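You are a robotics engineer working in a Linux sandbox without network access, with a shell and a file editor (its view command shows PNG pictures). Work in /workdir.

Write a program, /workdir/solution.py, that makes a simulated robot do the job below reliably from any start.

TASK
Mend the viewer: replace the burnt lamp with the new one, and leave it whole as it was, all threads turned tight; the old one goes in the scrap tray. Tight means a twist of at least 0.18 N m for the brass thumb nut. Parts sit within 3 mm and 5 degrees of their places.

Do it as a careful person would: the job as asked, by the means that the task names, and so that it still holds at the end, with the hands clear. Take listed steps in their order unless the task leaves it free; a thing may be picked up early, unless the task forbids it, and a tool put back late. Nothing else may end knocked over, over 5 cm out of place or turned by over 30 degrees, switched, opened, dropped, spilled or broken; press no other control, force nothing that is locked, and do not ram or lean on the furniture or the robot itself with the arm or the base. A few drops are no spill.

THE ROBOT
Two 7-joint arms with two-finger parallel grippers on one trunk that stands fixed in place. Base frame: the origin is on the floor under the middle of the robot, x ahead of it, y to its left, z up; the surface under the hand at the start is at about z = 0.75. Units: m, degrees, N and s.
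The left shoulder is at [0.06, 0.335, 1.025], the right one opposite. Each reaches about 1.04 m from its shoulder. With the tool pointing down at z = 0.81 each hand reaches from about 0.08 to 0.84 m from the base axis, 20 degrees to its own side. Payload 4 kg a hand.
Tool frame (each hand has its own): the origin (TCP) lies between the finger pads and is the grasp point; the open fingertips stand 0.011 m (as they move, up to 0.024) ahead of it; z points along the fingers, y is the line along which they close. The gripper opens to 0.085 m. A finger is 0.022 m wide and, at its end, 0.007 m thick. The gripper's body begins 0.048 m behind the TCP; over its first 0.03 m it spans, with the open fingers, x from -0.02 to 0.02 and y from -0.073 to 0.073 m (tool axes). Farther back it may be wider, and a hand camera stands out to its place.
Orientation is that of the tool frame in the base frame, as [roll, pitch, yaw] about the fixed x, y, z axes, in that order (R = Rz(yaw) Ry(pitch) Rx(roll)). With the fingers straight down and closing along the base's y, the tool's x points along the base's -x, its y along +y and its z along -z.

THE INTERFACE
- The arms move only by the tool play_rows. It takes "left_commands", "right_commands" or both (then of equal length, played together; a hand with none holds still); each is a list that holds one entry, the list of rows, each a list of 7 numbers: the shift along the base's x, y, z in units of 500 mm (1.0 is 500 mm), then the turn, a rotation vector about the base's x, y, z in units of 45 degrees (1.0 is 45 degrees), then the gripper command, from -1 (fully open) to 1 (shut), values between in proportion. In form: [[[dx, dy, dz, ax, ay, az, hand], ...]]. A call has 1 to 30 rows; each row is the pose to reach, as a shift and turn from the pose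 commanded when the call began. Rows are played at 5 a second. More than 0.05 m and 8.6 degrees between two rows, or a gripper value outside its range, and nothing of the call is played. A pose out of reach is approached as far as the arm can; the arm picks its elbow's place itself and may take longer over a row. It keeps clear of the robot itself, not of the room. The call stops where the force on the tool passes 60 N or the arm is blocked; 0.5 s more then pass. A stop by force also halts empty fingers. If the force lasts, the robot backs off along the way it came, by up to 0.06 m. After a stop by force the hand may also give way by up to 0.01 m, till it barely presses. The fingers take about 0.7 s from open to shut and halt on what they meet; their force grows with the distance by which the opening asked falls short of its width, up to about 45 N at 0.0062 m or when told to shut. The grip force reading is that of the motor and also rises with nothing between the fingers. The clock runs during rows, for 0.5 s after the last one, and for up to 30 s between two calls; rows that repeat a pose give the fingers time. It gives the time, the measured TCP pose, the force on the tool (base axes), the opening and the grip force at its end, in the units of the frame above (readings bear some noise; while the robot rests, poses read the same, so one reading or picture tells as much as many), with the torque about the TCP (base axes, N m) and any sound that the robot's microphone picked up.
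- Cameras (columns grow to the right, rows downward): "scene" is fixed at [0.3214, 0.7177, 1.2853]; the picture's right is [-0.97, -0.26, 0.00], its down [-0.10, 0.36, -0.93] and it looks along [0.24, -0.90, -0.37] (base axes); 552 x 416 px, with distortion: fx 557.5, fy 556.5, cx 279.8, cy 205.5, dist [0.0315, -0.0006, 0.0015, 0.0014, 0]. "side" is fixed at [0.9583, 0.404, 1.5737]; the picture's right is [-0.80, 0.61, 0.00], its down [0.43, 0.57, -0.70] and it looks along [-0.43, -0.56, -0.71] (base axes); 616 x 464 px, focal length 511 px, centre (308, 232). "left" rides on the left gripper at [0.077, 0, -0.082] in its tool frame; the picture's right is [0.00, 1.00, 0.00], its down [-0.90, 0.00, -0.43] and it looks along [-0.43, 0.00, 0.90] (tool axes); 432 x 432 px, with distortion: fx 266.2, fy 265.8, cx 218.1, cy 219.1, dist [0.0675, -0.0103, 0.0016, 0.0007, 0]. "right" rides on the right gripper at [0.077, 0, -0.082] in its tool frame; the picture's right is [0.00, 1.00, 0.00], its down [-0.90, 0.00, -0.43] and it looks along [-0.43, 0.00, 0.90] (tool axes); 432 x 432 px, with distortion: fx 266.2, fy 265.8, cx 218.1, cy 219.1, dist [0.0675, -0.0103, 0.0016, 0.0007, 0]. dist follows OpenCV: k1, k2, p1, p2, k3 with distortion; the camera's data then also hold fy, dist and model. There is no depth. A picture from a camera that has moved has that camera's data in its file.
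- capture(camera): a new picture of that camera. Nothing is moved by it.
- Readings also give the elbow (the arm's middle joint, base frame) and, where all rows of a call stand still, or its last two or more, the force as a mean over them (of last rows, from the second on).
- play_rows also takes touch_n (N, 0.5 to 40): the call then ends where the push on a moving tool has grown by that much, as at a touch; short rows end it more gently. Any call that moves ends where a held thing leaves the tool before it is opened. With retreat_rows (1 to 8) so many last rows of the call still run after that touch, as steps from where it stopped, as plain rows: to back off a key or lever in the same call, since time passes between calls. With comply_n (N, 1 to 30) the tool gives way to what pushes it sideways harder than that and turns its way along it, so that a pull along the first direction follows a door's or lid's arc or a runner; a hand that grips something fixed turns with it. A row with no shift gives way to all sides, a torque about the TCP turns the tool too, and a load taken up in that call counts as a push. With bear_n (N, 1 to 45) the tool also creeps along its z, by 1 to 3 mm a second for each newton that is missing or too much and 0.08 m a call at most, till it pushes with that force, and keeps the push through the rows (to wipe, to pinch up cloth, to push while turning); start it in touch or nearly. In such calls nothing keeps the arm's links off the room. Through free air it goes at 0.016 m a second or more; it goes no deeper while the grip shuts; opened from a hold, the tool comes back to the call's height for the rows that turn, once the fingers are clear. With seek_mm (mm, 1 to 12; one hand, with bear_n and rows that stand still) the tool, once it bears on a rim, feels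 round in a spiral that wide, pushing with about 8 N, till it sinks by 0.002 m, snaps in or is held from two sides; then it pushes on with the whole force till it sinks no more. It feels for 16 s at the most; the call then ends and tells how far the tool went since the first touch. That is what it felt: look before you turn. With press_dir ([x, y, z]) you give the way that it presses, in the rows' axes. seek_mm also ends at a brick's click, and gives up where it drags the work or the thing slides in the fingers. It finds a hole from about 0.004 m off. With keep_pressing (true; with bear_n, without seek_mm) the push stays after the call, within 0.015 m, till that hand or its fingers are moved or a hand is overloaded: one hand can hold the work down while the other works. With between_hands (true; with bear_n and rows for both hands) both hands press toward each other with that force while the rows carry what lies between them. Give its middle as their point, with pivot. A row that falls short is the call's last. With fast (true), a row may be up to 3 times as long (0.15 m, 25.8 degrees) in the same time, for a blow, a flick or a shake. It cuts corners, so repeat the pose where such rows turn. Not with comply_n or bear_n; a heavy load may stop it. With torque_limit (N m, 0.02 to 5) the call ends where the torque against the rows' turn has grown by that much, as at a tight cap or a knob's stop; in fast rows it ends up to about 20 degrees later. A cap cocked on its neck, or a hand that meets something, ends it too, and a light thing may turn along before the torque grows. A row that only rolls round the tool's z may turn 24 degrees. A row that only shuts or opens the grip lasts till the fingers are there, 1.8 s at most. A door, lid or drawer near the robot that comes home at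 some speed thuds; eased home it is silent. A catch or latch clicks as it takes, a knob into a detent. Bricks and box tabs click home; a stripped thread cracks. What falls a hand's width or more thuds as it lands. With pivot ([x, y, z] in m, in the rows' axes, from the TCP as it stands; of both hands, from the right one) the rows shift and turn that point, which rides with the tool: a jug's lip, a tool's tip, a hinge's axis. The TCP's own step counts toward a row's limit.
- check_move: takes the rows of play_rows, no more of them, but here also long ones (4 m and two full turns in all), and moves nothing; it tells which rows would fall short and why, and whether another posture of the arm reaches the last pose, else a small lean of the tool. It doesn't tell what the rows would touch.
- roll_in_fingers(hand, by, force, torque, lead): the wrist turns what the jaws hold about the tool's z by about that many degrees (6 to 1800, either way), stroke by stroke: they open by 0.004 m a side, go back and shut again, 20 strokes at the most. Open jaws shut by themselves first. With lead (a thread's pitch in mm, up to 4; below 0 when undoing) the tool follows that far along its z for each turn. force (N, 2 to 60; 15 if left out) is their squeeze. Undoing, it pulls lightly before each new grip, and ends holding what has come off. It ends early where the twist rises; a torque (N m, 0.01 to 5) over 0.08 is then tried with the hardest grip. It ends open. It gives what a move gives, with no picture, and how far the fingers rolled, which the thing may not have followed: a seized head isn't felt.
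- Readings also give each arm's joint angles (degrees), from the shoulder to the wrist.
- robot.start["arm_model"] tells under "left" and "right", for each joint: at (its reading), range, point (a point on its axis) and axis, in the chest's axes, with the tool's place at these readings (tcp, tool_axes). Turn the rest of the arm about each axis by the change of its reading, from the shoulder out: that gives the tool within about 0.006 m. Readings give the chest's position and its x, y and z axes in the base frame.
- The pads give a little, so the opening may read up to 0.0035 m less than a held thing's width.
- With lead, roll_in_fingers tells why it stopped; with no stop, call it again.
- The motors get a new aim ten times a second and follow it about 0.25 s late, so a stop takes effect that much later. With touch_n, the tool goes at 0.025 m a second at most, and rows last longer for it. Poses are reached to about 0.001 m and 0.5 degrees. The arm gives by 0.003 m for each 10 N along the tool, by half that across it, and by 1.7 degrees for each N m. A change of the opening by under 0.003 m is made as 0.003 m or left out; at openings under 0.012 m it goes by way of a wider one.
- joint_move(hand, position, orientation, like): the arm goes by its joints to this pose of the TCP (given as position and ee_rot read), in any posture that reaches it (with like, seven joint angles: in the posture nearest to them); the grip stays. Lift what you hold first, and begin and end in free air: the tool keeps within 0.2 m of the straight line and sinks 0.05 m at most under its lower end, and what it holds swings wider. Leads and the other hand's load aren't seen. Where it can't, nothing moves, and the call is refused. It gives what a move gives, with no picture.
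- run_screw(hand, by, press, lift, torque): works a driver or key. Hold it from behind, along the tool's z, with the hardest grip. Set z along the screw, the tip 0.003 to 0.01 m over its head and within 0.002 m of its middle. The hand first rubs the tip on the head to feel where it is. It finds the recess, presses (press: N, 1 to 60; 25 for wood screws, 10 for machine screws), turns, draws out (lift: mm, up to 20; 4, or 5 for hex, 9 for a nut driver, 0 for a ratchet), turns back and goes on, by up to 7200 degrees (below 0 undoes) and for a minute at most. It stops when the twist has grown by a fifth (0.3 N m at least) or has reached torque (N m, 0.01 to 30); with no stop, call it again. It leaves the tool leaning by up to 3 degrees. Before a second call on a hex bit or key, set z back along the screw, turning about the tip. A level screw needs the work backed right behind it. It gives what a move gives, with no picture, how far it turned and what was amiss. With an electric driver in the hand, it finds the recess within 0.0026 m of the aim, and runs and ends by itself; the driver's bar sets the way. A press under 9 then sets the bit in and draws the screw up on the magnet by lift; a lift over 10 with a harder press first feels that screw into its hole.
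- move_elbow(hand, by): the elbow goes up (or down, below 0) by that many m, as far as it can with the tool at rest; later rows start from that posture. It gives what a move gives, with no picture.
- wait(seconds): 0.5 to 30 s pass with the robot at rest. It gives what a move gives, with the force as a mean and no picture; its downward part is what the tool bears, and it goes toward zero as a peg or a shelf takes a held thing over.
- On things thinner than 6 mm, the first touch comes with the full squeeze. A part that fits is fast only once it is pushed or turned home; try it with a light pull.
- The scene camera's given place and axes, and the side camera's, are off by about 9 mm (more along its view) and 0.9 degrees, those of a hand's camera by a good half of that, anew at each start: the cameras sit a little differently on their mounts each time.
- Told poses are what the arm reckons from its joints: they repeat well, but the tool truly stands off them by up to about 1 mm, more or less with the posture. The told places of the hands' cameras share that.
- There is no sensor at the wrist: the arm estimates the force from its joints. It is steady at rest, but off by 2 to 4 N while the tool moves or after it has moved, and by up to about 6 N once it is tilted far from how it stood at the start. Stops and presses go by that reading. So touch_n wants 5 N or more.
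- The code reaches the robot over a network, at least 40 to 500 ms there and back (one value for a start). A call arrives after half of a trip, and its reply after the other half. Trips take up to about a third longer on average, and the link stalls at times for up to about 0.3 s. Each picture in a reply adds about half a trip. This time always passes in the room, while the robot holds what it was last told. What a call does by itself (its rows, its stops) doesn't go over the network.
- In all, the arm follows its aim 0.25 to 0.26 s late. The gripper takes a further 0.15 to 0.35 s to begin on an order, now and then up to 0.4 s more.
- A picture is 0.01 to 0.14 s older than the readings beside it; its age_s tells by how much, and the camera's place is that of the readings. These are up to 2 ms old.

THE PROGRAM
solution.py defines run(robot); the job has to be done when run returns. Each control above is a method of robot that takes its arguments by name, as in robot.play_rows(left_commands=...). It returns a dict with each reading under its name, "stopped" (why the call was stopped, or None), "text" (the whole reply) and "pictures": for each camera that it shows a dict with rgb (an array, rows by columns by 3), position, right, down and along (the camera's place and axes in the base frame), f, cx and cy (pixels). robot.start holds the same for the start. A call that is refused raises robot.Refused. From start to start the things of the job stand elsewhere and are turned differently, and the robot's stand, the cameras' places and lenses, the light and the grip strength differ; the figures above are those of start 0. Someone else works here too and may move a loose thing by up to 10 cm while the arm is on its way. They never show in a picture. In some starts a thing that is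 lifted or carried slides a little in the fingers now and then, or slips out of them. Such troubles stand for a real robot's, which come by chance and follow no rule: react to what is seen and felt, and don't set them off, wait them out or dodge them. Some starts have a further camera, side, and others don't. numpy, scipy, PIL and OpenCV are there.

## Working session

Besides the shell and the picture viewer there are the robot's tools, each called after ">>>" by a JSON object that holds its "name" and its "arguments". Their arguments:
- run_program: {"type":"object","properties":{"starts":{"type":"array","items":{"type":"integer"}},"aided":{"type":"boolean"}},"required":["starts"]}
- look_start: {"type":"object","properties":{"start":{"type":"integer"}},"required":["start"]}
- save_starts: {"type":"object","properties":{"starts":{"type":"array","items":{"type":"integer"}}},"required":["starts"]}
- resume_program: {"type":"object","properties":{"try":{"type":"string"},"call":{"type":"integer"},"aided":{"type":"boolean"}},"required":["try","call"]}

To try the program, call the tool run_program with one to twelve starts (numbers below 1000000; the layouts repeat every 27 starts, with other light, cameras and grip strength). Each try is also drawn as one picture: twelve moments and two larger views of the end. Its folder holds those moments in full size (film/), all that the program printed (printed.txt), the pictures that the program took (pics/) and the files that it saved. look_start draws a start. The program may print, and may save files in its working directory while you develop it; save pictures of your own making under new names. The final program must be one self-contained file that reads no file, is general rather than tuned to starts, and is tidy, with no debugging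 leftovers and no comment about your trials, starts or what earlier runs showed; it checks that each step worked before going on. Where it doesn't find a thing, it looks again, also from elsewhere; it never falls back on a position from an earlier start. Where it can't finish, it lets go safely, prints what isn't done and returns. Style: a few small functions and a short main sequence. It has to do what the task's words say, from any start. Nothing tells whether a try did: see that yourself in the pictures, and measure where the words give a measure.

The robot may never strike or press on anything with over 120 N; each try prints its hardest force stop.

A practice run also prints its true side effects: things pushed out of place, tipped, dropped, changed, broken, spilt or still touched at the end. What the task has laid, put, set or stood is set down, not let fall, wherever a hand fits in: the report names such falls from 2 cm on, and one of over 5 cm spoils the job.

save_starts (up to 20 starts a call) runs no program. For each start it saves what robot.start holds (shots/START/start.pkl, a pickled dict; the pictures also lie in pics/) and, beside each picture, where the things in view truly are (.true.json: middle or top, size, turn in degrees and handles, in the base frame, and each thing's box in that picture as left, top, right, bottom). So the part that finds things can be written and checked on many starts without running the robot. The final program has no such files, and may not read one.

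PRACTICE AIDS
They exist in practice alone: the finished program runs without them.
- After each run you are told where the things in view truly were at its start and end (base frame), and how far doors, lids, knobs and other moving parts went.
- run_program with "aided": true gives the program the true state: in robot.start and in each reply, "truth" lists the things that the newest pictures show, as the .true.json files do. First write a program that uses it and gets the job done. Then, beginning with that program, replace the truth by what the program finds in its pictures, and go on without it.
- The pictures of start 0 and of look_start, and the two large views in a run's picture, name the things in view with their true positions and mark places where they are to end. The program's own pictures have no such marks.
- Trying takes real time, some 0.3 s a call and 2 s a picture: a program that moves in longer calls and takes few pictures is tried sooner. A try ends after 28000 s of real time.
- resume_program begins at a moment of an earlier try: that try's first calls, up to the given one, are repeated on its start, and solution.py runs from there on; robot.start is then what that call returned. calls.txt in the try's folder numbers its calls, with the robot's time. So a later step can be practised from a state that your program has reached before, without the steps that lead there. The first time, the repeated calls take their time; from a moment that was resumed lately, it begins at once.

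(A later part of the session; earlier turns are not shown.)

```bash
cd /workdir; cat src/f_job.py; cat src/z_dev.py; cat lg.sh
```

```text
# ---------------------------------------------------------------- the work

NUDGES = 0.001 * np.array([(0, 0, 0), (0, 0, 0), (1, 0, 0), (-1, 0, 0), (0, 1, 0), (0, -1, 0)])
TWIST = 0.24      # N m; a nut that resists this is tight
STILL = 0.0025    # one picture can't tell a smaller shift of the viewer from none


class Job:
    def __init__(self, robot):
        self.robot, self.arm, self.bench = robot, Arm(robot), Bench()
        self.held, self.grip, self.imprint = None, None, None

    def hold(self, part, grip=None):
        self.held, self.grip = part, grip
        self.arm.least_gap = part.kind.width - 0.008 if part else 0.0
        self.arm.steer_by(grip.tip if part else self.arm.tip)

    def travel(self, point, yaw, lean):
        """Go to the point, or as close above it as is safe, over whatever stands between."""
        arm, opening = self.arm, 0.0 if self.held else OPEN
        body = hull(fingers(arm.gap if self.held else OPEN) + HOUSING)
        if self.held:
            body = np.vstack([body, carry(self.grip.pose(self.held), hull(self.held.solids))])
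        heights = grown(self.bench.heights(self.held), 0.0175)
        path = [(arm.state(), arm.aim)] + arm.leg(arm.state(), 0.02 if self.held else 0.03, point=point, yaw=yaw, lean=lean, opening=opening)
        lacks = [0.022 - headroom(carry(pose, body), heights) for _, pose in path]
        levels = np.array([state['point'][2] for state, _ in path])
        safe = ndimage.maximum_filter1d(levels + lacks, 3)
        levels = np.maximum(levels, np.minimum(np.maximum.accumulate(safe), np.maximum.accumulate(safe[::-1])[::-1]))
        legs = [{**state, 'point': at(state['point'], level)} for (state, _), level in zip(path, levels)]
        if levels[0] > arm.point[2] + 0.003:
            arm.go(point=legs[0]['point'], step=0.012 if self.held else 0.025)
        arm.move(*legs[1:])

    # ------------------------------------------------------------ looking

    def picture(self):
        shot = self.robot.capture(camera='left')['pictures']['left']
        if self.held:
            self.held.pose = self.arm.pose @ self.grip.pose(self.held)
        return Picture(shot, self.arm.pose, self.arm.gap, self.bench.mount)

    def look(self, point, yaw, lean):
        """A picture from this point; a long part in the hand is held aside so that it hides less."""
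        if self.held and not self.held.round:
            point = min((point + spin(yaw).apply((0.03, y, 0)) for y in (-0.085, 0.085)), key=lambda spot: apart(spot, SHOULDER))
        self.travel(point, yaw, lean)
        return self.picture()

    def overview(self, *places):
        """Pictures from high above these places."""
        points = sorted((at(place, 1.08) for place in places), key=lambda point: point[1], reverse=bool(self.arm.point[1] > 0))
        return [self.look(point, heading(point - SHOULDER) / 2 + 180, 12.0) for point in points]

    def strip(self, x):
        return self.overview(*((x, y) for y in (0.22, 0.0, -0.22)))

    def views(self, point, yaws):
        return [self.look(point, yaw, 0.0) for yaw in sorted(yaws, reverse=bool(self.arm.yaw > np.mean(yaws)))]

    def confirm(self, picture, thing):
        """Fit a thing to a picture of where it should be. It counts as lost if it isn't there."""
        bench = self.bench
        group, others = bench.scene(thing)
        lead, pose, culprit = group[0], group[0].pose, group[0]
        score = refine([picture], group, others, LEVEL, spans=(4, 3, 2) if lead is bench.base else (8, 5, 3, 2))
        if score > SURE and thing.seated:
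            score, culprit = agreement([picture], [thing], bench.things(thing)), thing
        note_fit('confirm', thing, score, thing.pose if thing is not lead else pose); note('shift %.1f' % (1e3 * lead.shift(pose))) if lead is bench.base and lead.shift(pose) > 0.0012 else 0  #D
        if score < SURE or lead is bench.base and lead.shift(pose) < STILL:
            bench.put(lead, pose)
        if score < SURE:
            culprit.lost, culprit.seated = True, False
            raise Failed(f'the {culprit.name} is not where it should be')

    def look_closely(self, thing):
        """Look at a guess from two sides and settle how the thing lies. Gives how well it fits."""
        bench, points = self.bench, carry(thing.pose, hull(thing.solids))
        point = points.mean(axis=0) + (0.1 + thing.kind.size) * UP
        pictures = self.views(point, heading(point - SHOULDER) + np.array([135, 225]) + 25 * np.sin(2 * len(self.arm.snags)))
        places = [place for place in bench.patches(pictures, thing) if apart(place, point) < 0.04 + thing.kind.size]
        score, pose = bench.guesses(pictures, thing, [at(point, points[:, 2].min()), *places[:3]])[0]
        bench.put(thing, pose)
        if thing.seat is not None:
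            leaning = refine(pictures, *bench.scene(thing), LOOSE, axes=frame(thing.waist())) * stands_out(pictures, thing)
            score, thing.pose = (leaning, thing.pose) if leaning > score + 0.1 else (score, pose)
            score = max(score, bench.try_seat(pictures, thing, score))
        note_fit('close', thing, score, pose)  #D
        return score

    def sightings(self, thing, last, pictures):
        """Likely poses of a thing: round its last place first, then all over the bench."""
        bench = self.bench
        for x in (None, 0.54, 0.42, 0.64):
            pictures = self.strip(x) if x else pictures or self.overview(last[:3, 3])
            guesses = bench.guesses(pictures, thing, bench.patches(pictures, thing))
            if not x and thing.seat is not None and last is not None and apart(last[:3, 3], bench.goal_pose(thing, SEAT)[:3, 3]) < 0.01:
                guesses.insert(0, (1, bench.goal_pose(thing, SEAT)))
            note('search', thing.name, x, [(round(float(score), 2), pose[:3, 3].round(3).tolist()) for score, pose in guesses])  #D
            yield from (pose for score, pose in guesses[:3] if score > 0.15)
            bench.put(thing, last)

    def search(self, thing, pictures=None):
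        """Find a thing anew. A doubtful fit is taken only if no good one turns up."""
        bench, last = self.bench, thing.pose
        best, thing.lost, thing.seated = (SURE, last, False), True, False
        try:
            for pose in self.sightings(thing, last, pictures):
                bench.put(thing, pose)
                best = max(best, (self.look_closely(thing), thing.pose, thing.seated), key=lambda fit: fit[0])
                thing.seated = False
                if best[0] > GOOD:
                    break
        finally:
            bench.put(thing, last)
        score, pose, thing.seated = best
        if score == SURE:
            raise Hopeless(f'the {thing.name} is not to be found')
        end_for_end = last is not None and not thing.round and not thing.seated and pose[:3, 0] @ last[:3, 0] < 0
        bench.put(thing, pose @ frame(rot=spin(180 * end_for_end)))
        thing.lost = False

    def survey(self):
        """Find the viewer, true up the camera on it, then find the tray, the new lamp and the free mat."""
        bench, far = self.bench, []
        for x in (0.54, 0.62, 0.46):
            far += self.strip(x)
            for score, pose in bench.guesses(far[-3:], bench.base, bench.patches(far[-3:], bench.base))[:1]:
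                bench.put(bench.base, pose)
                point = at(bench.base.place, TABLE + 0.225)
                yaws = np.array(yaws_at(point, heading(pose[:3, 0]) + np.arange(45, 360, 90)))
                close = self.views(point, np.clip(yaws, *(heading(point - SHOULDER) + np.array([30, 330]))))
                score = bench.calibrate(close, far)
                note_fit('calibrated', bench.base, score, pose); note(bench.mount)  #D
                if score > 0.45:
                    bench.note_free(close + far)
                    self.search(bench.tray, far)
                    self.search(bench.new_lamp, far)
                    return bench.note_free([])
                bench.mount[:] = np.eye(4)
        raise Hopeless('the viewer is not to be found')

    def check_hold(self, picture):
        """Allow for a slide of the held part in the fingers. Gives how far it has moved since the last look."""
        part, before = self.held, self.held.pose
        self.hold(part, self.imprint.grip_in(picture))
        part.pose = self.arm.pose @ self.grip.pose(part)
        note_fit('held', part, 0, before)  #D
        return part.shift(before)

    # ------------------------------------------------------------ threads

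    def swing(self, nut):
        """The yaws between which the hand can turn the nut and stay true to its axis."""
        middle, lean = heading(nut.place - SHOULDER) + 180, nut_lean(nut, nut.pose)
        half = max([30] + [half for half in range(30, 136, 5)
                           if tool_pose(nut.waist(), middle + half, lean, pad_point(nut, lean))[1] < 3.2])
        return middle - half, middle + half

    def regrip(self, nut, yaw):
        """Let go of the nut, wind the hand to this yaw and grip it again."""
        arm, lean = self.arm, nut_lean(nut, nut.pose)
        self.hold(None)
        arm.go(opening=nut.kind.width + SLACK)
        arm.steer_by(pad_point(nut, lean))
        arm.move({'point': nut.waist() + (0.015 if lean else 0.003) * UP, 'lean': lean},
                 {'yaw': yaw, 'turn': 8 if lean else 23}, {}, {'point': nut.waist(), 'step': 0.008})
        self.close_on(nut, Grip(arm.tip, lean, 0))

    def turn(self, nut, yaw, pace, **options):
        """Turn the held nut to this yaw, following its thread. False if the turn was stopped."""
        arm, start = self.arm, self.arm.yaw

        def height(end):
            return np.clip(nut.seat[2, 3] + (end - start) / 360 * PITCH, NUT_DOWN, NUT_UP)

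        point = arm.point + (height(yaw) - nut.seat[2, 3]) * UP
        done = arm.play([{'point': point, 'yaw': yaw, 'turn': min(pace, 6) if arm.lean else pace}], **options)
        nut.seat[2, 3] = height(arm.yaw)
        self.bench.put(self.bench.base, self.bench.base.pose)
        return done

    def pulls_free(self):
        start, height = self.arm.point, self.arm.height()
        for lift, least in ((0.004, 0.0008), (0.009, 0.006)):
            self.arm.go(point=start + lift * UP)
            if self.arm.height() < height + least:
                self.arm.go(point=start)
                return False
        return True

    def unscrew(self, nut):
        low, high = self.swing(nut)
        for _ in range(int(3600 / (high - low))):
            self.turn(nut, high, 23)
            if nut.seat[2, 3] > NUT_UP - 0.0008 and self.pulls_free():
                nut.seat[2, 3] = NUT_UP
                return
            self.regrip(nut, low)
        raise Failed('the nut does not come off')

    def run_down(self, nut):
        """Turn the nut down as far as it came up and no farther, or it would pull the bridge askew."""
        low, high = self.swing(nut)
        for stroke in range(int(3600 / (high - low))):
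            self.turn(nut, max(low, self.arm.yaw - (nut.seat[2, 3] - NUT_DOWN) / PITCH * 360), 23 if stroke else 8)
            if nut.seat[2, 3] < NUT_DOWN + 0.0001:
                return
            self.regrip(nut, high)
        raise Failed('the nut does not run down')

    def tighten(self, nut):
        """Turn slowly till the nut has resisted three times running, then give it a last nip."""
        (low, high), resisted = self.swing(nut), 0
        for _ in range(int(1500 / (high - low)) + 7):
            self.regrip(nut, high)
            resisted = 0 if self.turn(nut, low, 6, torque_limit=TWIST) else resisted + 1
            note('tighten', resisted, round(high - self.arm.yaw))  #D
            if resisted >= 3 and self.arm.yaw > high - 30:
                note('twist before', self.robot.wait(seconds=1)['left_ft_torque'])  #D
                self.turn(nut, self.arm.yaw - 30, 6)
                note('twist after', self.robot.wait(seconds=1)['left_ft_torque'])  #D
                nut.tight = True
                return
        raise Failed('the nut does not tighten')

    # ------------------------------------------------------------ handling

    def close_on(self, part, grip):
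        self.arm.go(opening=0.0)
        if abs(self.arm.gap - part.kind.width + 0.0005) > 0.004:
            part.lost, part.seated = True, False
            raise Failed(f'the fingers missed the {part.name}')
        self.hold(part, grip)

    def grasp(self, part, goal):
        arm = self.arm
        yaw, lean, grip = Planner(self.bench, part, arm).taking(goal)
        arm.steer_by(grip.tip)
        self.confirm(self.look(part.waist() + 0.06 * UP, yaw, lean), part)
        yaw, lean, grip = Planner(self.bench, part, arm).taking(goal)
        arm.steer_by(grip.tip)
        if abs(yaw - arm.yaw) > 10 or abs(lean - arm.lean) > 5:
            self.travel(part.waist() + 0.06 * UP, yaw, lean)
        arm.go(point=at(part.waist(), arm.point[2]), yaw=yaw, lean=lean, opening=part.kind.width + SLACK)
        if not arm.lower(part.waist()):
            raise Failed(f'the fingers met something on the way to the {part.name}')
        self.close_on(part, grip)

    def lift_off(self, part):
        if part.name == 'nut' and part.seated:
            self.unscrew(part)
        part.seated = False
        self.imprint = Imprint(self.picture(), part, self.grip, self.bench.scene(part)[1])

    def aim(self, pose, height, within=0.002):
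        """Bring the held part upright over this pose, at a height above it."""
        part, arm = self.held, self.arm
        yaw = arm.yaw if part.round else arm.yaw + (heading(pose[:3, 0]) - self.grip.side - arm.yaw + 180) % 360 - 180
        point = part.waist(pose) + height * UP
        arm.go(point=at(point, max(point[2], arm.point[2])), yaw=yaw, lean=self.grip.lean())
        if arm.point[2] > point[2] + 0.001 and not arm.lower(point, within=within):
            raise Failed(f'the {part.name} met something on its way down')

    def slips_in(self, part, point):
        """Lower the held part till its waist is at this point. True if it went all the way."""
        arm = self.arm
        if part.name == 'nut':
            arm.lower(point - 0.002 * UP, 0.0015)
            return arm.height() < point[2] + 0.003
        if not arm.lower(point + (part.mouth() - 0.005) * UP, 0.0015, 7) or self.check_hold(self.picture()) > 0.003:
            return False
        arm.lower(point)
        self.check_hold(self.picture())
        return part.waist()[2] < point[2] + 0.003 and part.tilt() < 6

    def insert(self, part):
        """Put the held part onto its post or ring, feeling for the way in."""
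        bench, arm = self.bench, self.arm
        self.aim(bench.goal_pose(part, SEAT), part.mouth() + 0.01)
        for nudge in NUDGES:
            self.check_hold(self.picture())
            seat = frame(nudge) @ bench.goal_pose(part, SEAT)
            self.aim(seat, part.mouth() + 0.004)
            if self.slips_in(part, part.waist(seat)):
                part.seated = True
                return bench.put(bench.base, bench.base.pose)
            note('nudge', part.name)  #D
            arm.go(point=at(arm.point, part.waist(seat)[2] + part.mouth() + 0.01), step=0.01)
        bench.base.lost = True
        raise Failed(f'the {part.name} does not go into its place')

    def set_down(self, part, pose, support):
        self.check_hold(self.picture())
        self.aim(pose, 0, within=0.012)
        pose = self.arm.pose @ self.grip.pose(part)
        part.pose = part.resting(carry(pose, hull(part.solids)).mean(axis=0), squared(Rot.from_matrix(pose[:3, :3])), support)

    def place(self, goal):
        part, bench, arm = self.held, self.bench, self.arm
        planner = Planner(bench, part, arm)
        if goal == ASIDE:
            pose, yaw = planner.parking(self.grip, arm.point)
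        else:
            pose = bench.goal_pose(part, goal)
            yaw = planner.landing(self.grip, pose, goal == SEAT)[1]
            picture = self.look(part.waist(pose) + (part.mouth() + 0.03) * UP, yaw, self.grip.lean())
            self.check_hold(picture)
            self.confirm(picture, bench.base if goal == SEAT else bench.tray)
            pose = bench.goal_pose(part, goal)
        self.travel(part.waist(pose), yaw, self.grip.lean())
        if goal == SEAT:
            self.insert(part)
            if part.name == 'nut':
                self.run_down(part)
        else:
            self.set_down(part, pose, TABLE + TRAY_FLOOR * (goal == TRAY))

    def release(self, part):
        self.let_go()
        self.confirm(self.look(part.waist() + 0.06 * UP, self.arm.yaw, self.arm.lean), part)

    def let_go(self):
        self.hold(None)
        self.arm.go(opening=min(OPEN, max(self.arm.gap + SLACK, self.arm.opening)))

    def sort_out(self):
        """After a mishap: find what is lost, and set aside what is still in the hand."""
        part = self.held
        if part and (part.seated or self.arm.gap < self.arm.least_gap):
            part.pose = self.arm.pose @ self.grip.pose(part)
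            part.lost, part.seated = True, False
            self.hold(None)
        if not self.held and not self.arm.opening:
            self.let_go()
        for thing in self.bench.things():
            if thing.lost:
                self.search(thing)
        if self.held:
            self.place(ASIDE)
            self.release(part)

    def advance(self, part, goal):
        """Take a part one stage toward its goal. One that lies over is first stood up on the mat."""
        if goal == TIGHT and not self.bench.has_arrived(part, SEAT):
            goal = SEAT
        if part.tilt() > 15:
            goal = ASIDE
        note('==', part.name, goal)  #D
        self.grasp(part, goal)
        if goal == TIGHT:
            self.tighten(part)
        else:
            self.lift_off(part)
            self.place(goal)
        self.release(part)

    def bring(self, part, goal):
        """Bring a part to its goal, starting over when something slips, jams or has been moved."""
        self.arm.snags.clear()
        for _ in range(14):
            try:
                self.sort_out()
                if self.bench.has_arrived(part, goal):
                    return
                self.advance(part, goal)
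            except Failed as mishap:
                print(f'Starting over: {mishap}.')
                note('!! mishap', mishap)  #D
                self.arm.snags.append(self.arm.target)
        raise Hopeless(f'the {part.name} could not be set {goal}')

    def withdraw(self):
        """Set down what the hand still holds and take the hand up and away."""
        for step in (lambda: self.held and not self.held.seated and self.place(ASIDE), self.let_go,
                     lambda: self.travel(at(self.arm.point, max(1.06, self.arm.point[2])), self.arm.yaw, 0.0)):
            try:
                step()
            except (Failed, self.robot.Refused) as mishap:
                print(f'While withdrawing: {mishap}.')


def run(robot):
    job = Job(robot)
    bench = job.bench
    stack = [bench.diffuser, bench.plate, *bench.sleeves, bench.bridge, *bench.nuts]
    steps = ([(part, ASIDE) for part in reversed(stack)] + [(bench.burnt_lamp, TRAY)]
             + [(part, SEAT) for part in [bench.new_lamp, *stack]] + [(nut, TIGHT) for nut in reversed(bench.nuts)])
    try:
        park_right_arm(robot)
        job.survey()
        while steps:
            job.bring(*steps[0])
            del steps[0]
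    except (Failed, Hopeless, robot.Refused) as why:
        note(traceback.format_exc())  #D
        print(f'Stopped, because {why}. Not done:', ', '.join(f'{part.name} {goal}' for part, goal in steps))
    job.withdraw()

# ---------------------------------------------------------------- development only
import pickle, traceback, time
np.set_printoptions(suppress=True,precision=4,linewidth=250)
LOG=open('log.txt','w'); DEV={'truth':None,'t':0}
def note(*a): print(*a,file=LOG,flush=True)
def note_move(s,rep,legs,options):
    extra=' | '.join(l for l in rep['text'].split('\n') if not l.startswith(('t:','left_','right_','chest','left joints','right joints','stops so far')))[:260]
    note('  m t%.1f %s y%.0f l%.1f e%.1f err %s r%s F%s gap %.4f %s %s'%(rep['t'],s.point,s.yaw,s.lean,tool_pose(s.point,s.yaw,s.lean,s.tip)[1],np.round((s.pose-s.aim)[:3,3]*1e3,1),np.round(turn_between(s.aim,s.pose),1),np.array(rep['left_force']),s.gap,options or '',extra))
def note_fit(tag,thing,score,before):
    top=max(s.high for s in thing.solids); c=carry(thing.pose,UP*(0.003 if thing.name=='tray' else top/2)); err=''
    ts=[t for t in DEV['truth'] or [] if t['name'].endswith(thing.name.split()[-1]) and ('top' if thing.name=='tray' else 'centre') in t]
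    if ts:
        t=min(ts,key=lambda t:np.linalg.norm(c-t.get('centre',t.get('top')))); err='err %s tilt %s dyaw %.1f'%(np.round((c-t.get('centre',t.get('top')))*1e3,1),t.get('tilt'),0 if thing.round else (heading(thing.pose[:3,0])-t['yaw']+90)%180-90)
    if tag=='held' and not err: return
    note('FIT',tag,thing.name,'%.2f'%score,thing.place,'tilt %.1f'%thing.tilt(),'moved',np.round((thing.place-before[:3,3])*1e3,1),err)
class Recorder:
    def __init__(s,robot):
        s.robot,s.start,s.Refused,s.calls,s.n=robot,robot.start,robot.Refused,[],0; s.keep('start',{},robot.start)
    def keep(s,name,kw,rep):
        r=dict(rep); DEV['t']=rep.get('t',DEV['t'])
        if name=='capture': DEV['truth']=rep.get('truth')
        if r.get('pictures'):
            r['pictures']={c:{**p,'rgb':cv2.imencode('.png',p['rgb'])[1].tobytes()} for c,p in r['pictures'].items()}
            if name=='capture':
                s.n+=1; note('  pic',s.n-1,'call',len(s.calls))
                j=DEV.get('job')
                if j: r['state']=dict(mount=j.bench.mount.copy(),things=[(t.pose,t.seated,t.lost,None if t.seat is None else t.seat.copy()) for t in (j.bench.base,j.bench.tray,*j.bench.parts)],held=j.held and j.bench.parts.index(j.held),grip=j.grip and tuple(j.grip),free=np.packbits(j.bench.free))
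        with open('calls.pkl','ab') as f: pickle.dump((name,kw,r),f)
        s.calls.append(name)
    def __getattr__(s,name):
        def call(**kw):
            rep=('inject' in globals() and inject(s.robot,name,kw)) or getattr(s.robot,name)(**kw); s.keep(name,kw,rep); return rep
        return call
_run=run; _init=Job.__init__
def _new(self,robot): _init(self,robot); DEV['job']=self
Job.__init__=_new
def run(robot):
    try: _run(Recorder(robot)); note('END t',DEV['t'])
    except Exception: note(traceback.format_exc()); print('CRASH')
#!/bin/bash
# lg.sh folder [from-pattern]: compact log without moves
grep -v '^  m \|^plan\|^ *\[\|^  pic' runs/$1/log.txt | cut -c1-${W:-170} | sed 's/  */ /g'
```

>>> {"name": "run_program", "arguments": {"starts": [66,67,68,69,70,71,72,73], "aided": true}}

```text
start 66: the program ran to its end; ended at 1840 s after 804 calls; force stops 0; side effects: none; picture: runs/015_start66/film.png
truly, at the start (base frame, m): viewer base middle [0.488, 0.061, 0.821], turned -88.0 degrees; lamp middle [0.721, 0.16, 0.763], turned 169.0 degrees; white diffuser middle [0.488, 0.061, 0.79], turned -88.0 degrees; stage plate middle [0.488, 0.061, 0.814], turned -88.0 degrees; camera bridge middle [0.488, 0.061, 0.901], turned -88.0 degrees; black spacer sleeve middle [0.485, 0.131, 0.845], turned -88.0 degrees; black spacer sleeve middle [0.491, -0.009, 0.845], turned -88.0 degrees; brass thumb nut middle [0.485, 0.131, 0.889], turned -88.0 degrees; brass thumb nut middle [0.491, -0.009, 0.889], turned -88.0 degrees; scrap tray top [0.702, -0.034, 0.753], turned 76.0 degrees
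truly, at the end (base frame, m): viewer base middle [0.488, 0.061, 0.821], turned -88.0 degrees; lamp middle [0.721, 0.16, 0.763], turned 169.0 degrees; white diffuser middle [0.488, 0.061, 0.79], turned -88.0 degrees; stage plate middle [0.488, 0.061, 0.814], turned -88.0 degrees; camera bridge middle [0.488, 0.061, 0.901], turned -88.0 degrees; black spacer sleeve middle [0.485, 0.131, 0.845], turned -88.0 degrees; black spacer sleeve middle [0.491, -0.009, 0.845], turned -88.0 degrees; brass thumb nut middle [0.891, 0.476, 0.765], turned -174.0 degrees; brass thumb nut middle [0.491, -0.009, 0.889], turned -88.0 degrees; scrap tray top [0.702, -0.034, 0.753], turned 76.0 degrees; yellow catch cup middle [0.655, 0.485, 0.771], turned -90.0 degrees; green catch cup middle [0.565, 0.485, 0.771], turned -90.0 degrees; stepped roller middle [0.668, 0.583, 0.773], turned 90.0 degrees; red catch cup middle [0.771, 0.506, 0.771], turned -81.0 degrees; roller rest middle [0.675, 0.615, 0.763], turned 0.0 degrees; stepped roller middle [0.668, 0.645, 0.773], turned 90.0 degrees
Starting over: the part slipped out of the fingers.
Starting over: there is no room to take the nut.
Starting over: there is no room to take the nut.
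Starting over: there is no room to take the nut.
Starting over: there is no room to take the nut.
Starting over: there is no room to take the nut.
Starting over: there is no room to take the nut.
Starting over: there is no room to take the nut.
Starting over: there is no room to take the nut.
Starting over: there is no room to take the nut.
Starting over: there is no room to take the nut.
Starting over: there is no room to take the nut.
Starting over: there is no room to take the nut.
Starting over: there is no room to take the nut.
Stopped, because the nut could not be set aside. Not done: nut aside, nut aside, bridge aside, sleeve aside, sleeve aside, plate aside, diffuser aside, burnt lamp into the tray, new lamp into its place, diffuser into its place, plate into its place, sleeve into its place, sleeve into its place, bridge into its place, nut into its place, nut into its place, nut tight, nut tight

start 67: the program ran to its end; ended at 892 s after 404 calls; force stops 0; side effects: none; picture: runs/015_start67/film.png
truly, at the start (base frame, m): viewer base middle [0.635, -0.005, 0.821], turned -58.0 degrees; lamp middle [0.64, 0.169, 0.763], turned 122.0 degrees; white diffuser middle [0.635, -0.005, 0.79], turned -58.0 degrees; stage plate middle [0.635, -0.005, 0.814], turned -58.0 degrees; camera bridge middle [0.635, -0.005, 0.901], turned -58.0 degrees; black spacer sleeve middle [0.598, 0.054, 0.845], turned -58.0 degrees; black spacer sleeve middle [0.672, -0.065, 0.845], turned -58.0 degrees; brass thumb nut middle [0.598, 0.054, 0.889], turned -58.0 degrees; brass thumb nut middle [0.672, -0.065, 0.889], turned -58.0 degrees; scrap tray top [0.57, -0.315, 0.753], turned 90.0 degrees
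truly, at the end (base frame, m): viewer base middle [0.635, -0.005, 0.821], turned -58.0 degrees; lamp middle [0.64, 0.169, 0.763], turned 122.0 degrees; white diffuser middle [0.635, -0.005, 0.79], turned -58.0 degrees; stage plate middle [0.635, -0.005, 0.814], turned -59.0 degrees; camera bridge middle [0.518, 0.005, 0.781], turned -62.0 degrees; black spacer sleeve middle [0.45, 0.144, 0.775], turned -61.0 degrees; black spacer sleeve middle [0.466, -0.096, 0.76], turned -120.0 degrees; brass thumb nut middle [0.541, 0.159, 0.757], turned 25.0 degrees; brass thumb nut middle [0.555, -0.126, 0.757], turned -55.0 degrees; scrap tray top [0.57, -0.315, 0.753], turned 90.0 degrees; scrap tray middle [0.57, -0.315, 0.77], turned -90.0 degrees
Starting over: the part slipped out of the fingers.
Starting over: the part slipped out of the fingers.
Stopped, because the sleeve could not be set aside. Not done: sleeve aside, plate aside, diffuser aside, burnt lamp into the tray, new lamp into its place, diffuser into its place, plate into its place, sleeve into its place, sleeve into its place, bridge into its place, nut into its place, nut into its place, nut tight, nut tight

start 68: the program ran to its end; ended at 1355 s after 661 calls; force stops 0; side effects: none; picture: runs/015_start68/film.png
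truly, at the start (base frame, m): viewer base middle [0.685, 0.042, 0.821], turned -119.0 degrees; lamp middle [0.409, 0.177, 0.763], turned -159.0 degrees; white diffuser middle [0.685, 0.042, 0.79], turned -119.0 degrees; stage plate middle [0.685, 0.042, 0.814], turned -119.0 degrees; camera bridge middle [0.685, 0.042, 0.901], turned -119.0 degrees; black spacer sleeve middle [0.719, 0.103, 0.845], turned -119.0 degrees; black spacer sleeve middle [0.651, -0.019, 0.845], turned -119.0 degrees; brass thumb nut middle [0.719, 0.103, 0.889], turned -119.0 degrees; brass thumb nut middle [0.651, -0.019, 0.889], turned -119.0 degrees; scrap tray top [0.57, -0.215, 0.753], turned 90.0 degrees
truly, at the end (base frame, m): viewer base middle [0.685, 0.042, 0.821], turned -119.0 degrees; lamp middle [0.685, 0.042, 0.785], turned -130.0 degrees; white diffuser middle [0.685, 0.042, 0.79], turned -145.0 degrees; stage plate middle [0.685, 0.042, 0.814], turned -119.0 degrees; camera bridge middle [0.685, 0.042, 0.901], turned -120.0 degrees; black spacer sleeve middle [0.72, 0.103, 0.845], turned -109.0 degrees; black spacer sleeve middle [0.651, -0.019, 0.845], turned -152.0 degrees; brass thumb nut middle [0.719, 0.103, 0.889], turned -19.0 degrees; brass thumb nut middle [0.651, -0.019, 0.89], turned -65.0 degrees; burnt lamp middle [0.571, -0.215, 0.766], turned -142.0 degrees; scrap tray top [0.57, -0.215, 0.753], turned 90.0 degrees; scrap tray middle [0.57, -0.215, 0.77], turned -90.0 degrees; leaflet middle [0.955, 0.015, 0.883], turned -85.0 degrees
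Starting over: the part slipped out of the fingers.
Starting over: the part slipped out of the fingers.
Starting over: the part slipped out of the fingers.
Starting over: the part slipped out of the fingers.
Starting over: the part slipped out of the fingers.
Starting over: the part slipped out of the fingers.
Starting over: the diffuser is not where it should be.
Starting over: the nut is not where it should be.
Starting over: the nut is not where it should be.

start 69: the program ran to its end; ended at 640 s after 280 calls; force stops 0; side effects: none; picture: runs/015_start69/film.png
truly, at the start (base frame, m): viewer base middle [0.637, 0.2, 0.821], turned -58.0 degrees; lamp middle [0.682, -0.11, 0.763], turned 148.0 degrees; white diffuser middle [0.637, 0.2, 0.79], turned -58.0 degrees; stage plate middle [0.637, 0.2, 0.814], turned -58.0 degrees; camera bridge middle [0.637, 0.2, 0.901], turned -58.0 degrees; black spacer sleeve middle [0.6, 0.259, 0.845], turned -58.0 degrees; black spacer sleeve middle [0.674, 0.14, 0.845], turned -58.0 degrees; brass thumb nut middle [0.6, 0.259, 0.889], turned -58.0 degrees; brass thumb nut middle [0.674, 0.14, 0.889], turned -58.0 degrees; scrap tray top [0.562, -0.006, 0.753], turned -82.0 degrees; scrap tray middle [0.562, -0.006, 0.77], turned 98.0 degrees
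truly, at the end (base frame, m): viewer base middle [0.637, 0.2, 0.821], turned -58.0 degrees; lamp middle [0.682, -0.11, 0.763], turned 148.0 degrees; white diffuser middle [0.543, 0.193, 0.777], turned -155.0 degrees; stage plate middle [0.39, 0.145, 0.756], turned -60.0 degrees; camera bridge middle [0.479, 0.205, 0.781], turned -60.0 degrees; black spacer sleeve middle [0.659, 0.369, 0.775], turned -50.0 degrees; black spacer sleeve middle [0.718, 0.31, 0.775], turned -55.0 degrees; brass thumb nut middle [0.555, 0.37, 0.757], turned 14.0 degrees; brass thumb nut middle [0.758, 0.235, 0.757], turned -124.0 degrees; burnt lamp middle [0.637, 0.2, 0.785], turned -58.0 degrees; scrap tray top [0.562, -0.006, 0.753], turned -82.0 degrees; scrap tray middle [0.562, -0.006, 0.77], turned 98.0 degrees; green catch cup middle [0.565, 0.485, 0.771], turned -90.0 degrees; yellow catch cup middle [0.655, 0.485, 0.771], turned -90.0 degrees; leaflet middle [0.892, 0.05, 0.883], turned -97.0 degrees
Starting over: the part slipped out of the fingers.
Starting over: the part slipped out of the fingers.
Starting over: there is no room to take the diffuser.
Starting over: there is no room to take the diffuser.
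Starting over: there is no room to take the diffuser.
Starting over: there is no room to take the diffuser.
Starting over: there is no room to take the diffuser.
Starting over: there is no room to take the diffuser.
Starting over: there is no room to take the diffuser.
Starting over: there is no room to take the diffuser.
Starting over: there is no room to take the diffuser.
Starting over: there is no room to take the diffuser.
Starting over: there is no room to take the diffuser.
Starting over: there is no room to take the diffuser.
Starting over: there is no room to take the diffuser.
Stopped, because the diffuser could not be set aside. Not done: diffuser aside, burnt lamp into the tray, new lamp into its place, diffuser into its place, plate into its place, sleeve into its place, sleeve into its place, bridge into its place, nut into its place, nut into its place, nut tight, nut tight

start 70: the program ran to its end; ended at 799 s after 366 calls; force stops 0; side effects: ls burnt was dropped, not set down; picture: runs/015_start70/film.png
truly, at the start (base frame, m): viewer base middle [0.487, 0.061, 0.821], turned -50.0 degrees; lamp middle [0.7, 0.058, 0.763], turned -68.0 degrees; white diffuser middle [0.487, 0.061, 0.79], turned -50.0 degrees; stage plate middle [0.487, 0.061, 0.814], turned -50.0 degrees; camera bridge middle [0.487, 0.061, 0.901], turned -50.0 degrees; black spacer sleeve middle [0.442, 0.114, 0.845], turned -50.0 degrees; black spacer sleeve middle [0.532, 0.007, 0.845], turned -50.0 degrees; brass thumb nut middle [0.442, 0.114, 0.889], turned -50.0 degrees; brass thumb nut middle [0.532, 0.007, 0.889], turned -50.0 degrees; scrap tray top [0.687, -0.116, 0.753], turned -113.0 degrees
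truly, at the end (base frame, m): 
Starting over: the part slipped out of the fingers.
Starting over: there is no room to take the nut.
Starting over: the part slipped out of the fingers.
Starting over: the part slipped out of the fingers.
Starting over: the part slipped out of the fingers.
Starting over: there is no room to take the burnt lamp.
Starting over: there is no room to take the burnt lamp.
Starting over: there is no room to take the burnt lamp.
Starting over: there is no room to take the burnt lamp.
Starting over: there is no room to take the burnt lamp.
Starting over: there is no room to take the burnt lamp.
Starting over: there is no room to take the burnt lamp.
Starting over: there is no room to take the burnt lamp.
Starting over: there is no room to take the burnt lamp.
Starting over: there is no room to take the burnt lamp.
Starting over: there is no room to take the burnt lamp.
Starting over: there is no room to take the burnt lamp.
Starting over: there is no room to take the burnt lamp.
Stopped, because the burnt lamp could not be set into the tray. Not done: burnt lamp into the tray, new lamp into its place, diffuser into its place, plate into its place, sleeve into its place, sleeve into its place, bridge into its place, nut into its place, nut into its place, nut tight, nut tight

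start 71: the program ran to its end; ended at 760 s after 370 calls; force stops 0; side effects: none; picture: runs/015_start71/film.png
truly, at the start (base frame, m): viewer base middle [0.478, 0.044, 0.821], turned -44.0 degrees; lamp middle [0.715, 0.107, 0.763], turned -93.0 degrees; white diffuser middle [0.478, 0.044, 0.79], turned -44.0 degrees; stage plate middle [0.478, 0.044, 0.814], turned -44.0 degrees; camera bridge middle [0.478, 0.044, 0.901], turned -44.0 degrees; black spacer sleeve middle [0.427, 0.092, 0.845], turned -44.0 degrees; black spacer sleeve middle [0.528, -0.005, 0.845], turned -44.0 degrees; brass thumb nut middle [0.427, 0.092, 0.889], turned -44.0 degrees; brass thumb nut middle [0.528, -0.005, 0.889], turned -44.0 degrees; scrap tray top [0.713, -0.004, 0.753], turned -101.0 degrees
truly, at the end (base frame, m): viewer base middle [0.478, 0.044, 0.821], turned -43.0 degrees; lamp middle [0.715, 0.107, 0.763], turned -93.0 degrees; white diffuser middle [0.478, 0.044, 0.79], turned -43.0 degrees; stage plate middle [0.478, 0.044, 0.814], turned -43.0 degrees; camera bridge middle [0.39, -0.096, 0.781], turned -60.0 degrees; black spacer sleeve middle [0.494, 0.204, 0.775], turned -40.0 degrees; black spacer sleeve middle [0.525, -0.155, 0.76], turned 0.0 degrees; brass thumb nut middle [0.405, 0.22, 0.757], turned 45.0 degrees; brass thumb nut middle [0.6, 0.115, 0.757], turned -15.0 degrees; scrap tray top [0.713, -0.004, 0.753], turned -101.0 degrees; scrap tray middle [0.713, -0.004, 0.77], turned 79.0 degrees
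Starting over: the part slipped out of the fingers.
Stopped, because the sleeve could not be set aside. Not done: sleeve aside, plate aside, diffuser aside, burnt lamp into the tray, new lamp into its place, diffuser into its place, plate into its place, sleeve into its place, sleeve into its place, bridge into its place, nut into its place, nut into its place, nut tight, nut tight

start 72: the program ran to its end; ended at 1886 s after 815 calls; force stops 0; side effects: none; picture: runs/015_start72/film.png
truly, at the start (base frame, m): viewer base middle [0.56, 0.072, 0.821], turned -63.0 degrees; lamp middle [0.712, 0.029, 0.763], turned 94.0 degrees; white diffuser middle [0.56, 0.072, 0.79], turned -63.0 degrees; stage plate middle [0.56, 0.072, 0.814], turned -63.0 degrees; camera bridge middle [0.56, 0.072, 0.901], turned -63.0 degrees; black spacer sleeve middle [0.529, 0.135, 0.845], turned -63.0 degrees; black spacer sleeve middle [0.592, 0.01, 0.845], turned -63.0 degrees; brass thumb nut middle [0.529, 0.135, 0.889], turned -63.0 degrees; brass thumb nut middle [0.592, 0.01, 0.889], turned -63.0 degrees; scrap tray top [0.67, -0.215, 0.753], turned 90.0 degrees; scrap tray middle [0.67, -0.215, 0.77], turned -90.0 degrees
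truly, at the end (base frame, m): viewer base middle [0.55, 0.053, 0.821], turned -47.0 degrees; lamp middle [0.549, 0.053, 0.785], turned 107.0 degrees; white diffuser middle [0.549, 0.053, 0.79], turned -6.0 degrees; stage plate middle [0.55, 0.053, 0.814], turned -47.0 degrees; camera bridge middle [0.549, 0.054, 0.901], turned -47.0 degrees; black spacer sleeve middle [0.502, 0.105, 0.844], turned -64.0 degrees; black spacer sleeve middle [0.597, 0.002, 0.846], turned -52.0 degrees; brass thumb nut middle [0.502, 0.105, 0.889], turned -144.0 degrees; brass thumb nut middle [0.597, 0.002, 0.89], turned -56.0 degrees; burnt lamp middle [0.669, -0.215, 0.766], turned -107.0 degrees; scrap tray top [0.67, -0.215, 0.753], turned 90.0 degrees; scrap tray middle [0.67, -0.215, 0.77], turned -90.0 degrees; leaflet middle [0.95, -0.045, 0.883], turned -81.0 degrees
Starting over: the part slipped out of the fingers.
Starting over: the part slipped out of the fingers.
Starting over: the part slipped out of the fingers.
Starting over: the part slipped out of the fingers.
Starting over: the bridge is not where it should be.
Starting over: the bridge is not where it should be.
Starting over: the bridge is not where it should be.
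Starting over: the bridge is not where it should be.
Starting over: the arm was stopped.
Starting over: the arm was stopped.
Starting over: the base is not where it should be.

start 73: the program ran to its end; ended at 1477 s after 800 calls; force stops 0; side effects: none; picture: runs/015_start73/film.png
truly, at the start (base frame, m): viewer base middle [0.561, -0.063, 0.821], turned -56.0 degrees; lamp middle [0.595, 0.163, 0.763], turned -146.0 degrees; white diffuser middle [0.561, -0.063, 0.79], turned -56.0 degrees; stage plate middle [0.561, -0.063, 0.814], turned -56.0 degrees; camera bridge middle [0.561, -0.063, 0.901], turned -56.0 degrees; black spacer sleeve middle [0.523, -0.004, 0.845], turned -56.0 degrees; black spacer sleeve middle [0.6, -0.121, 0.845], turned -56.0 degrees; brass thumb nut middle [0.523, -0.004, 0.889], turned -56.0 degrees; brass thumb nut middle [0.6, -0.121, 0.889], turned -56.0 degrees; scrap tray top [0.742, -0.028, 0.753], turned 75.0 degrees
truly, at the end (base frame, m): viewer base middle [0.561, -0.062, 0.821], turned -56.0 degrees; lamp middle [0.561, -0.062, 0.785], turned -107.0 degrees; white diffuser middle [0.561, -0.063, 0.79], turned -178.0 degrees; stage plate middle [0.561, -0.063, 0.814], turned -56.0 degrees; camera bridge middle [0.375, -0.007, 0.781], turned -90.0 degrees; black spacer sleeve middle [0.632, 0.07, 0.775], turned -35.0 degrees; black spacer sleeve middle [0.436, -0.231, 0.76], turned 60.0 degrees; brass thumb nut middle [0.48, 0.114, 0.757], turned 45.0 degrees; brass thumb nut middle [0.449, -0.142, 0.757], turned -74.0 degrees; burnt lamp middle [0.743, -0.029, 0.766], turned 4.0 degrees; scrap tray top [0.742, -0.028, 0.753], turned 75.0 degrees
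Starting over: the part slipped out of the fingers.
Starting over: the nut is not where it should be.
Starting over: the part slipped out of the fingers.
Starting over: the part slipped out of the fingers.
Starting over: the part slipped out of the fingers.
Starting over: the part slipped out of the fingers.
Starting over: the part slipped out of the fingers.
Starting over: there is no room to take the plate.
Starting over: the part slipped out of the fingers.
Starting over: the sleeve is not where it should be.
Stopped, because the sleeve could not be set into its place. Not done: sleeve into its place, sleeve into its place, bridge into its place, nut into its place, nut into its place, nut tight, nut tight
```

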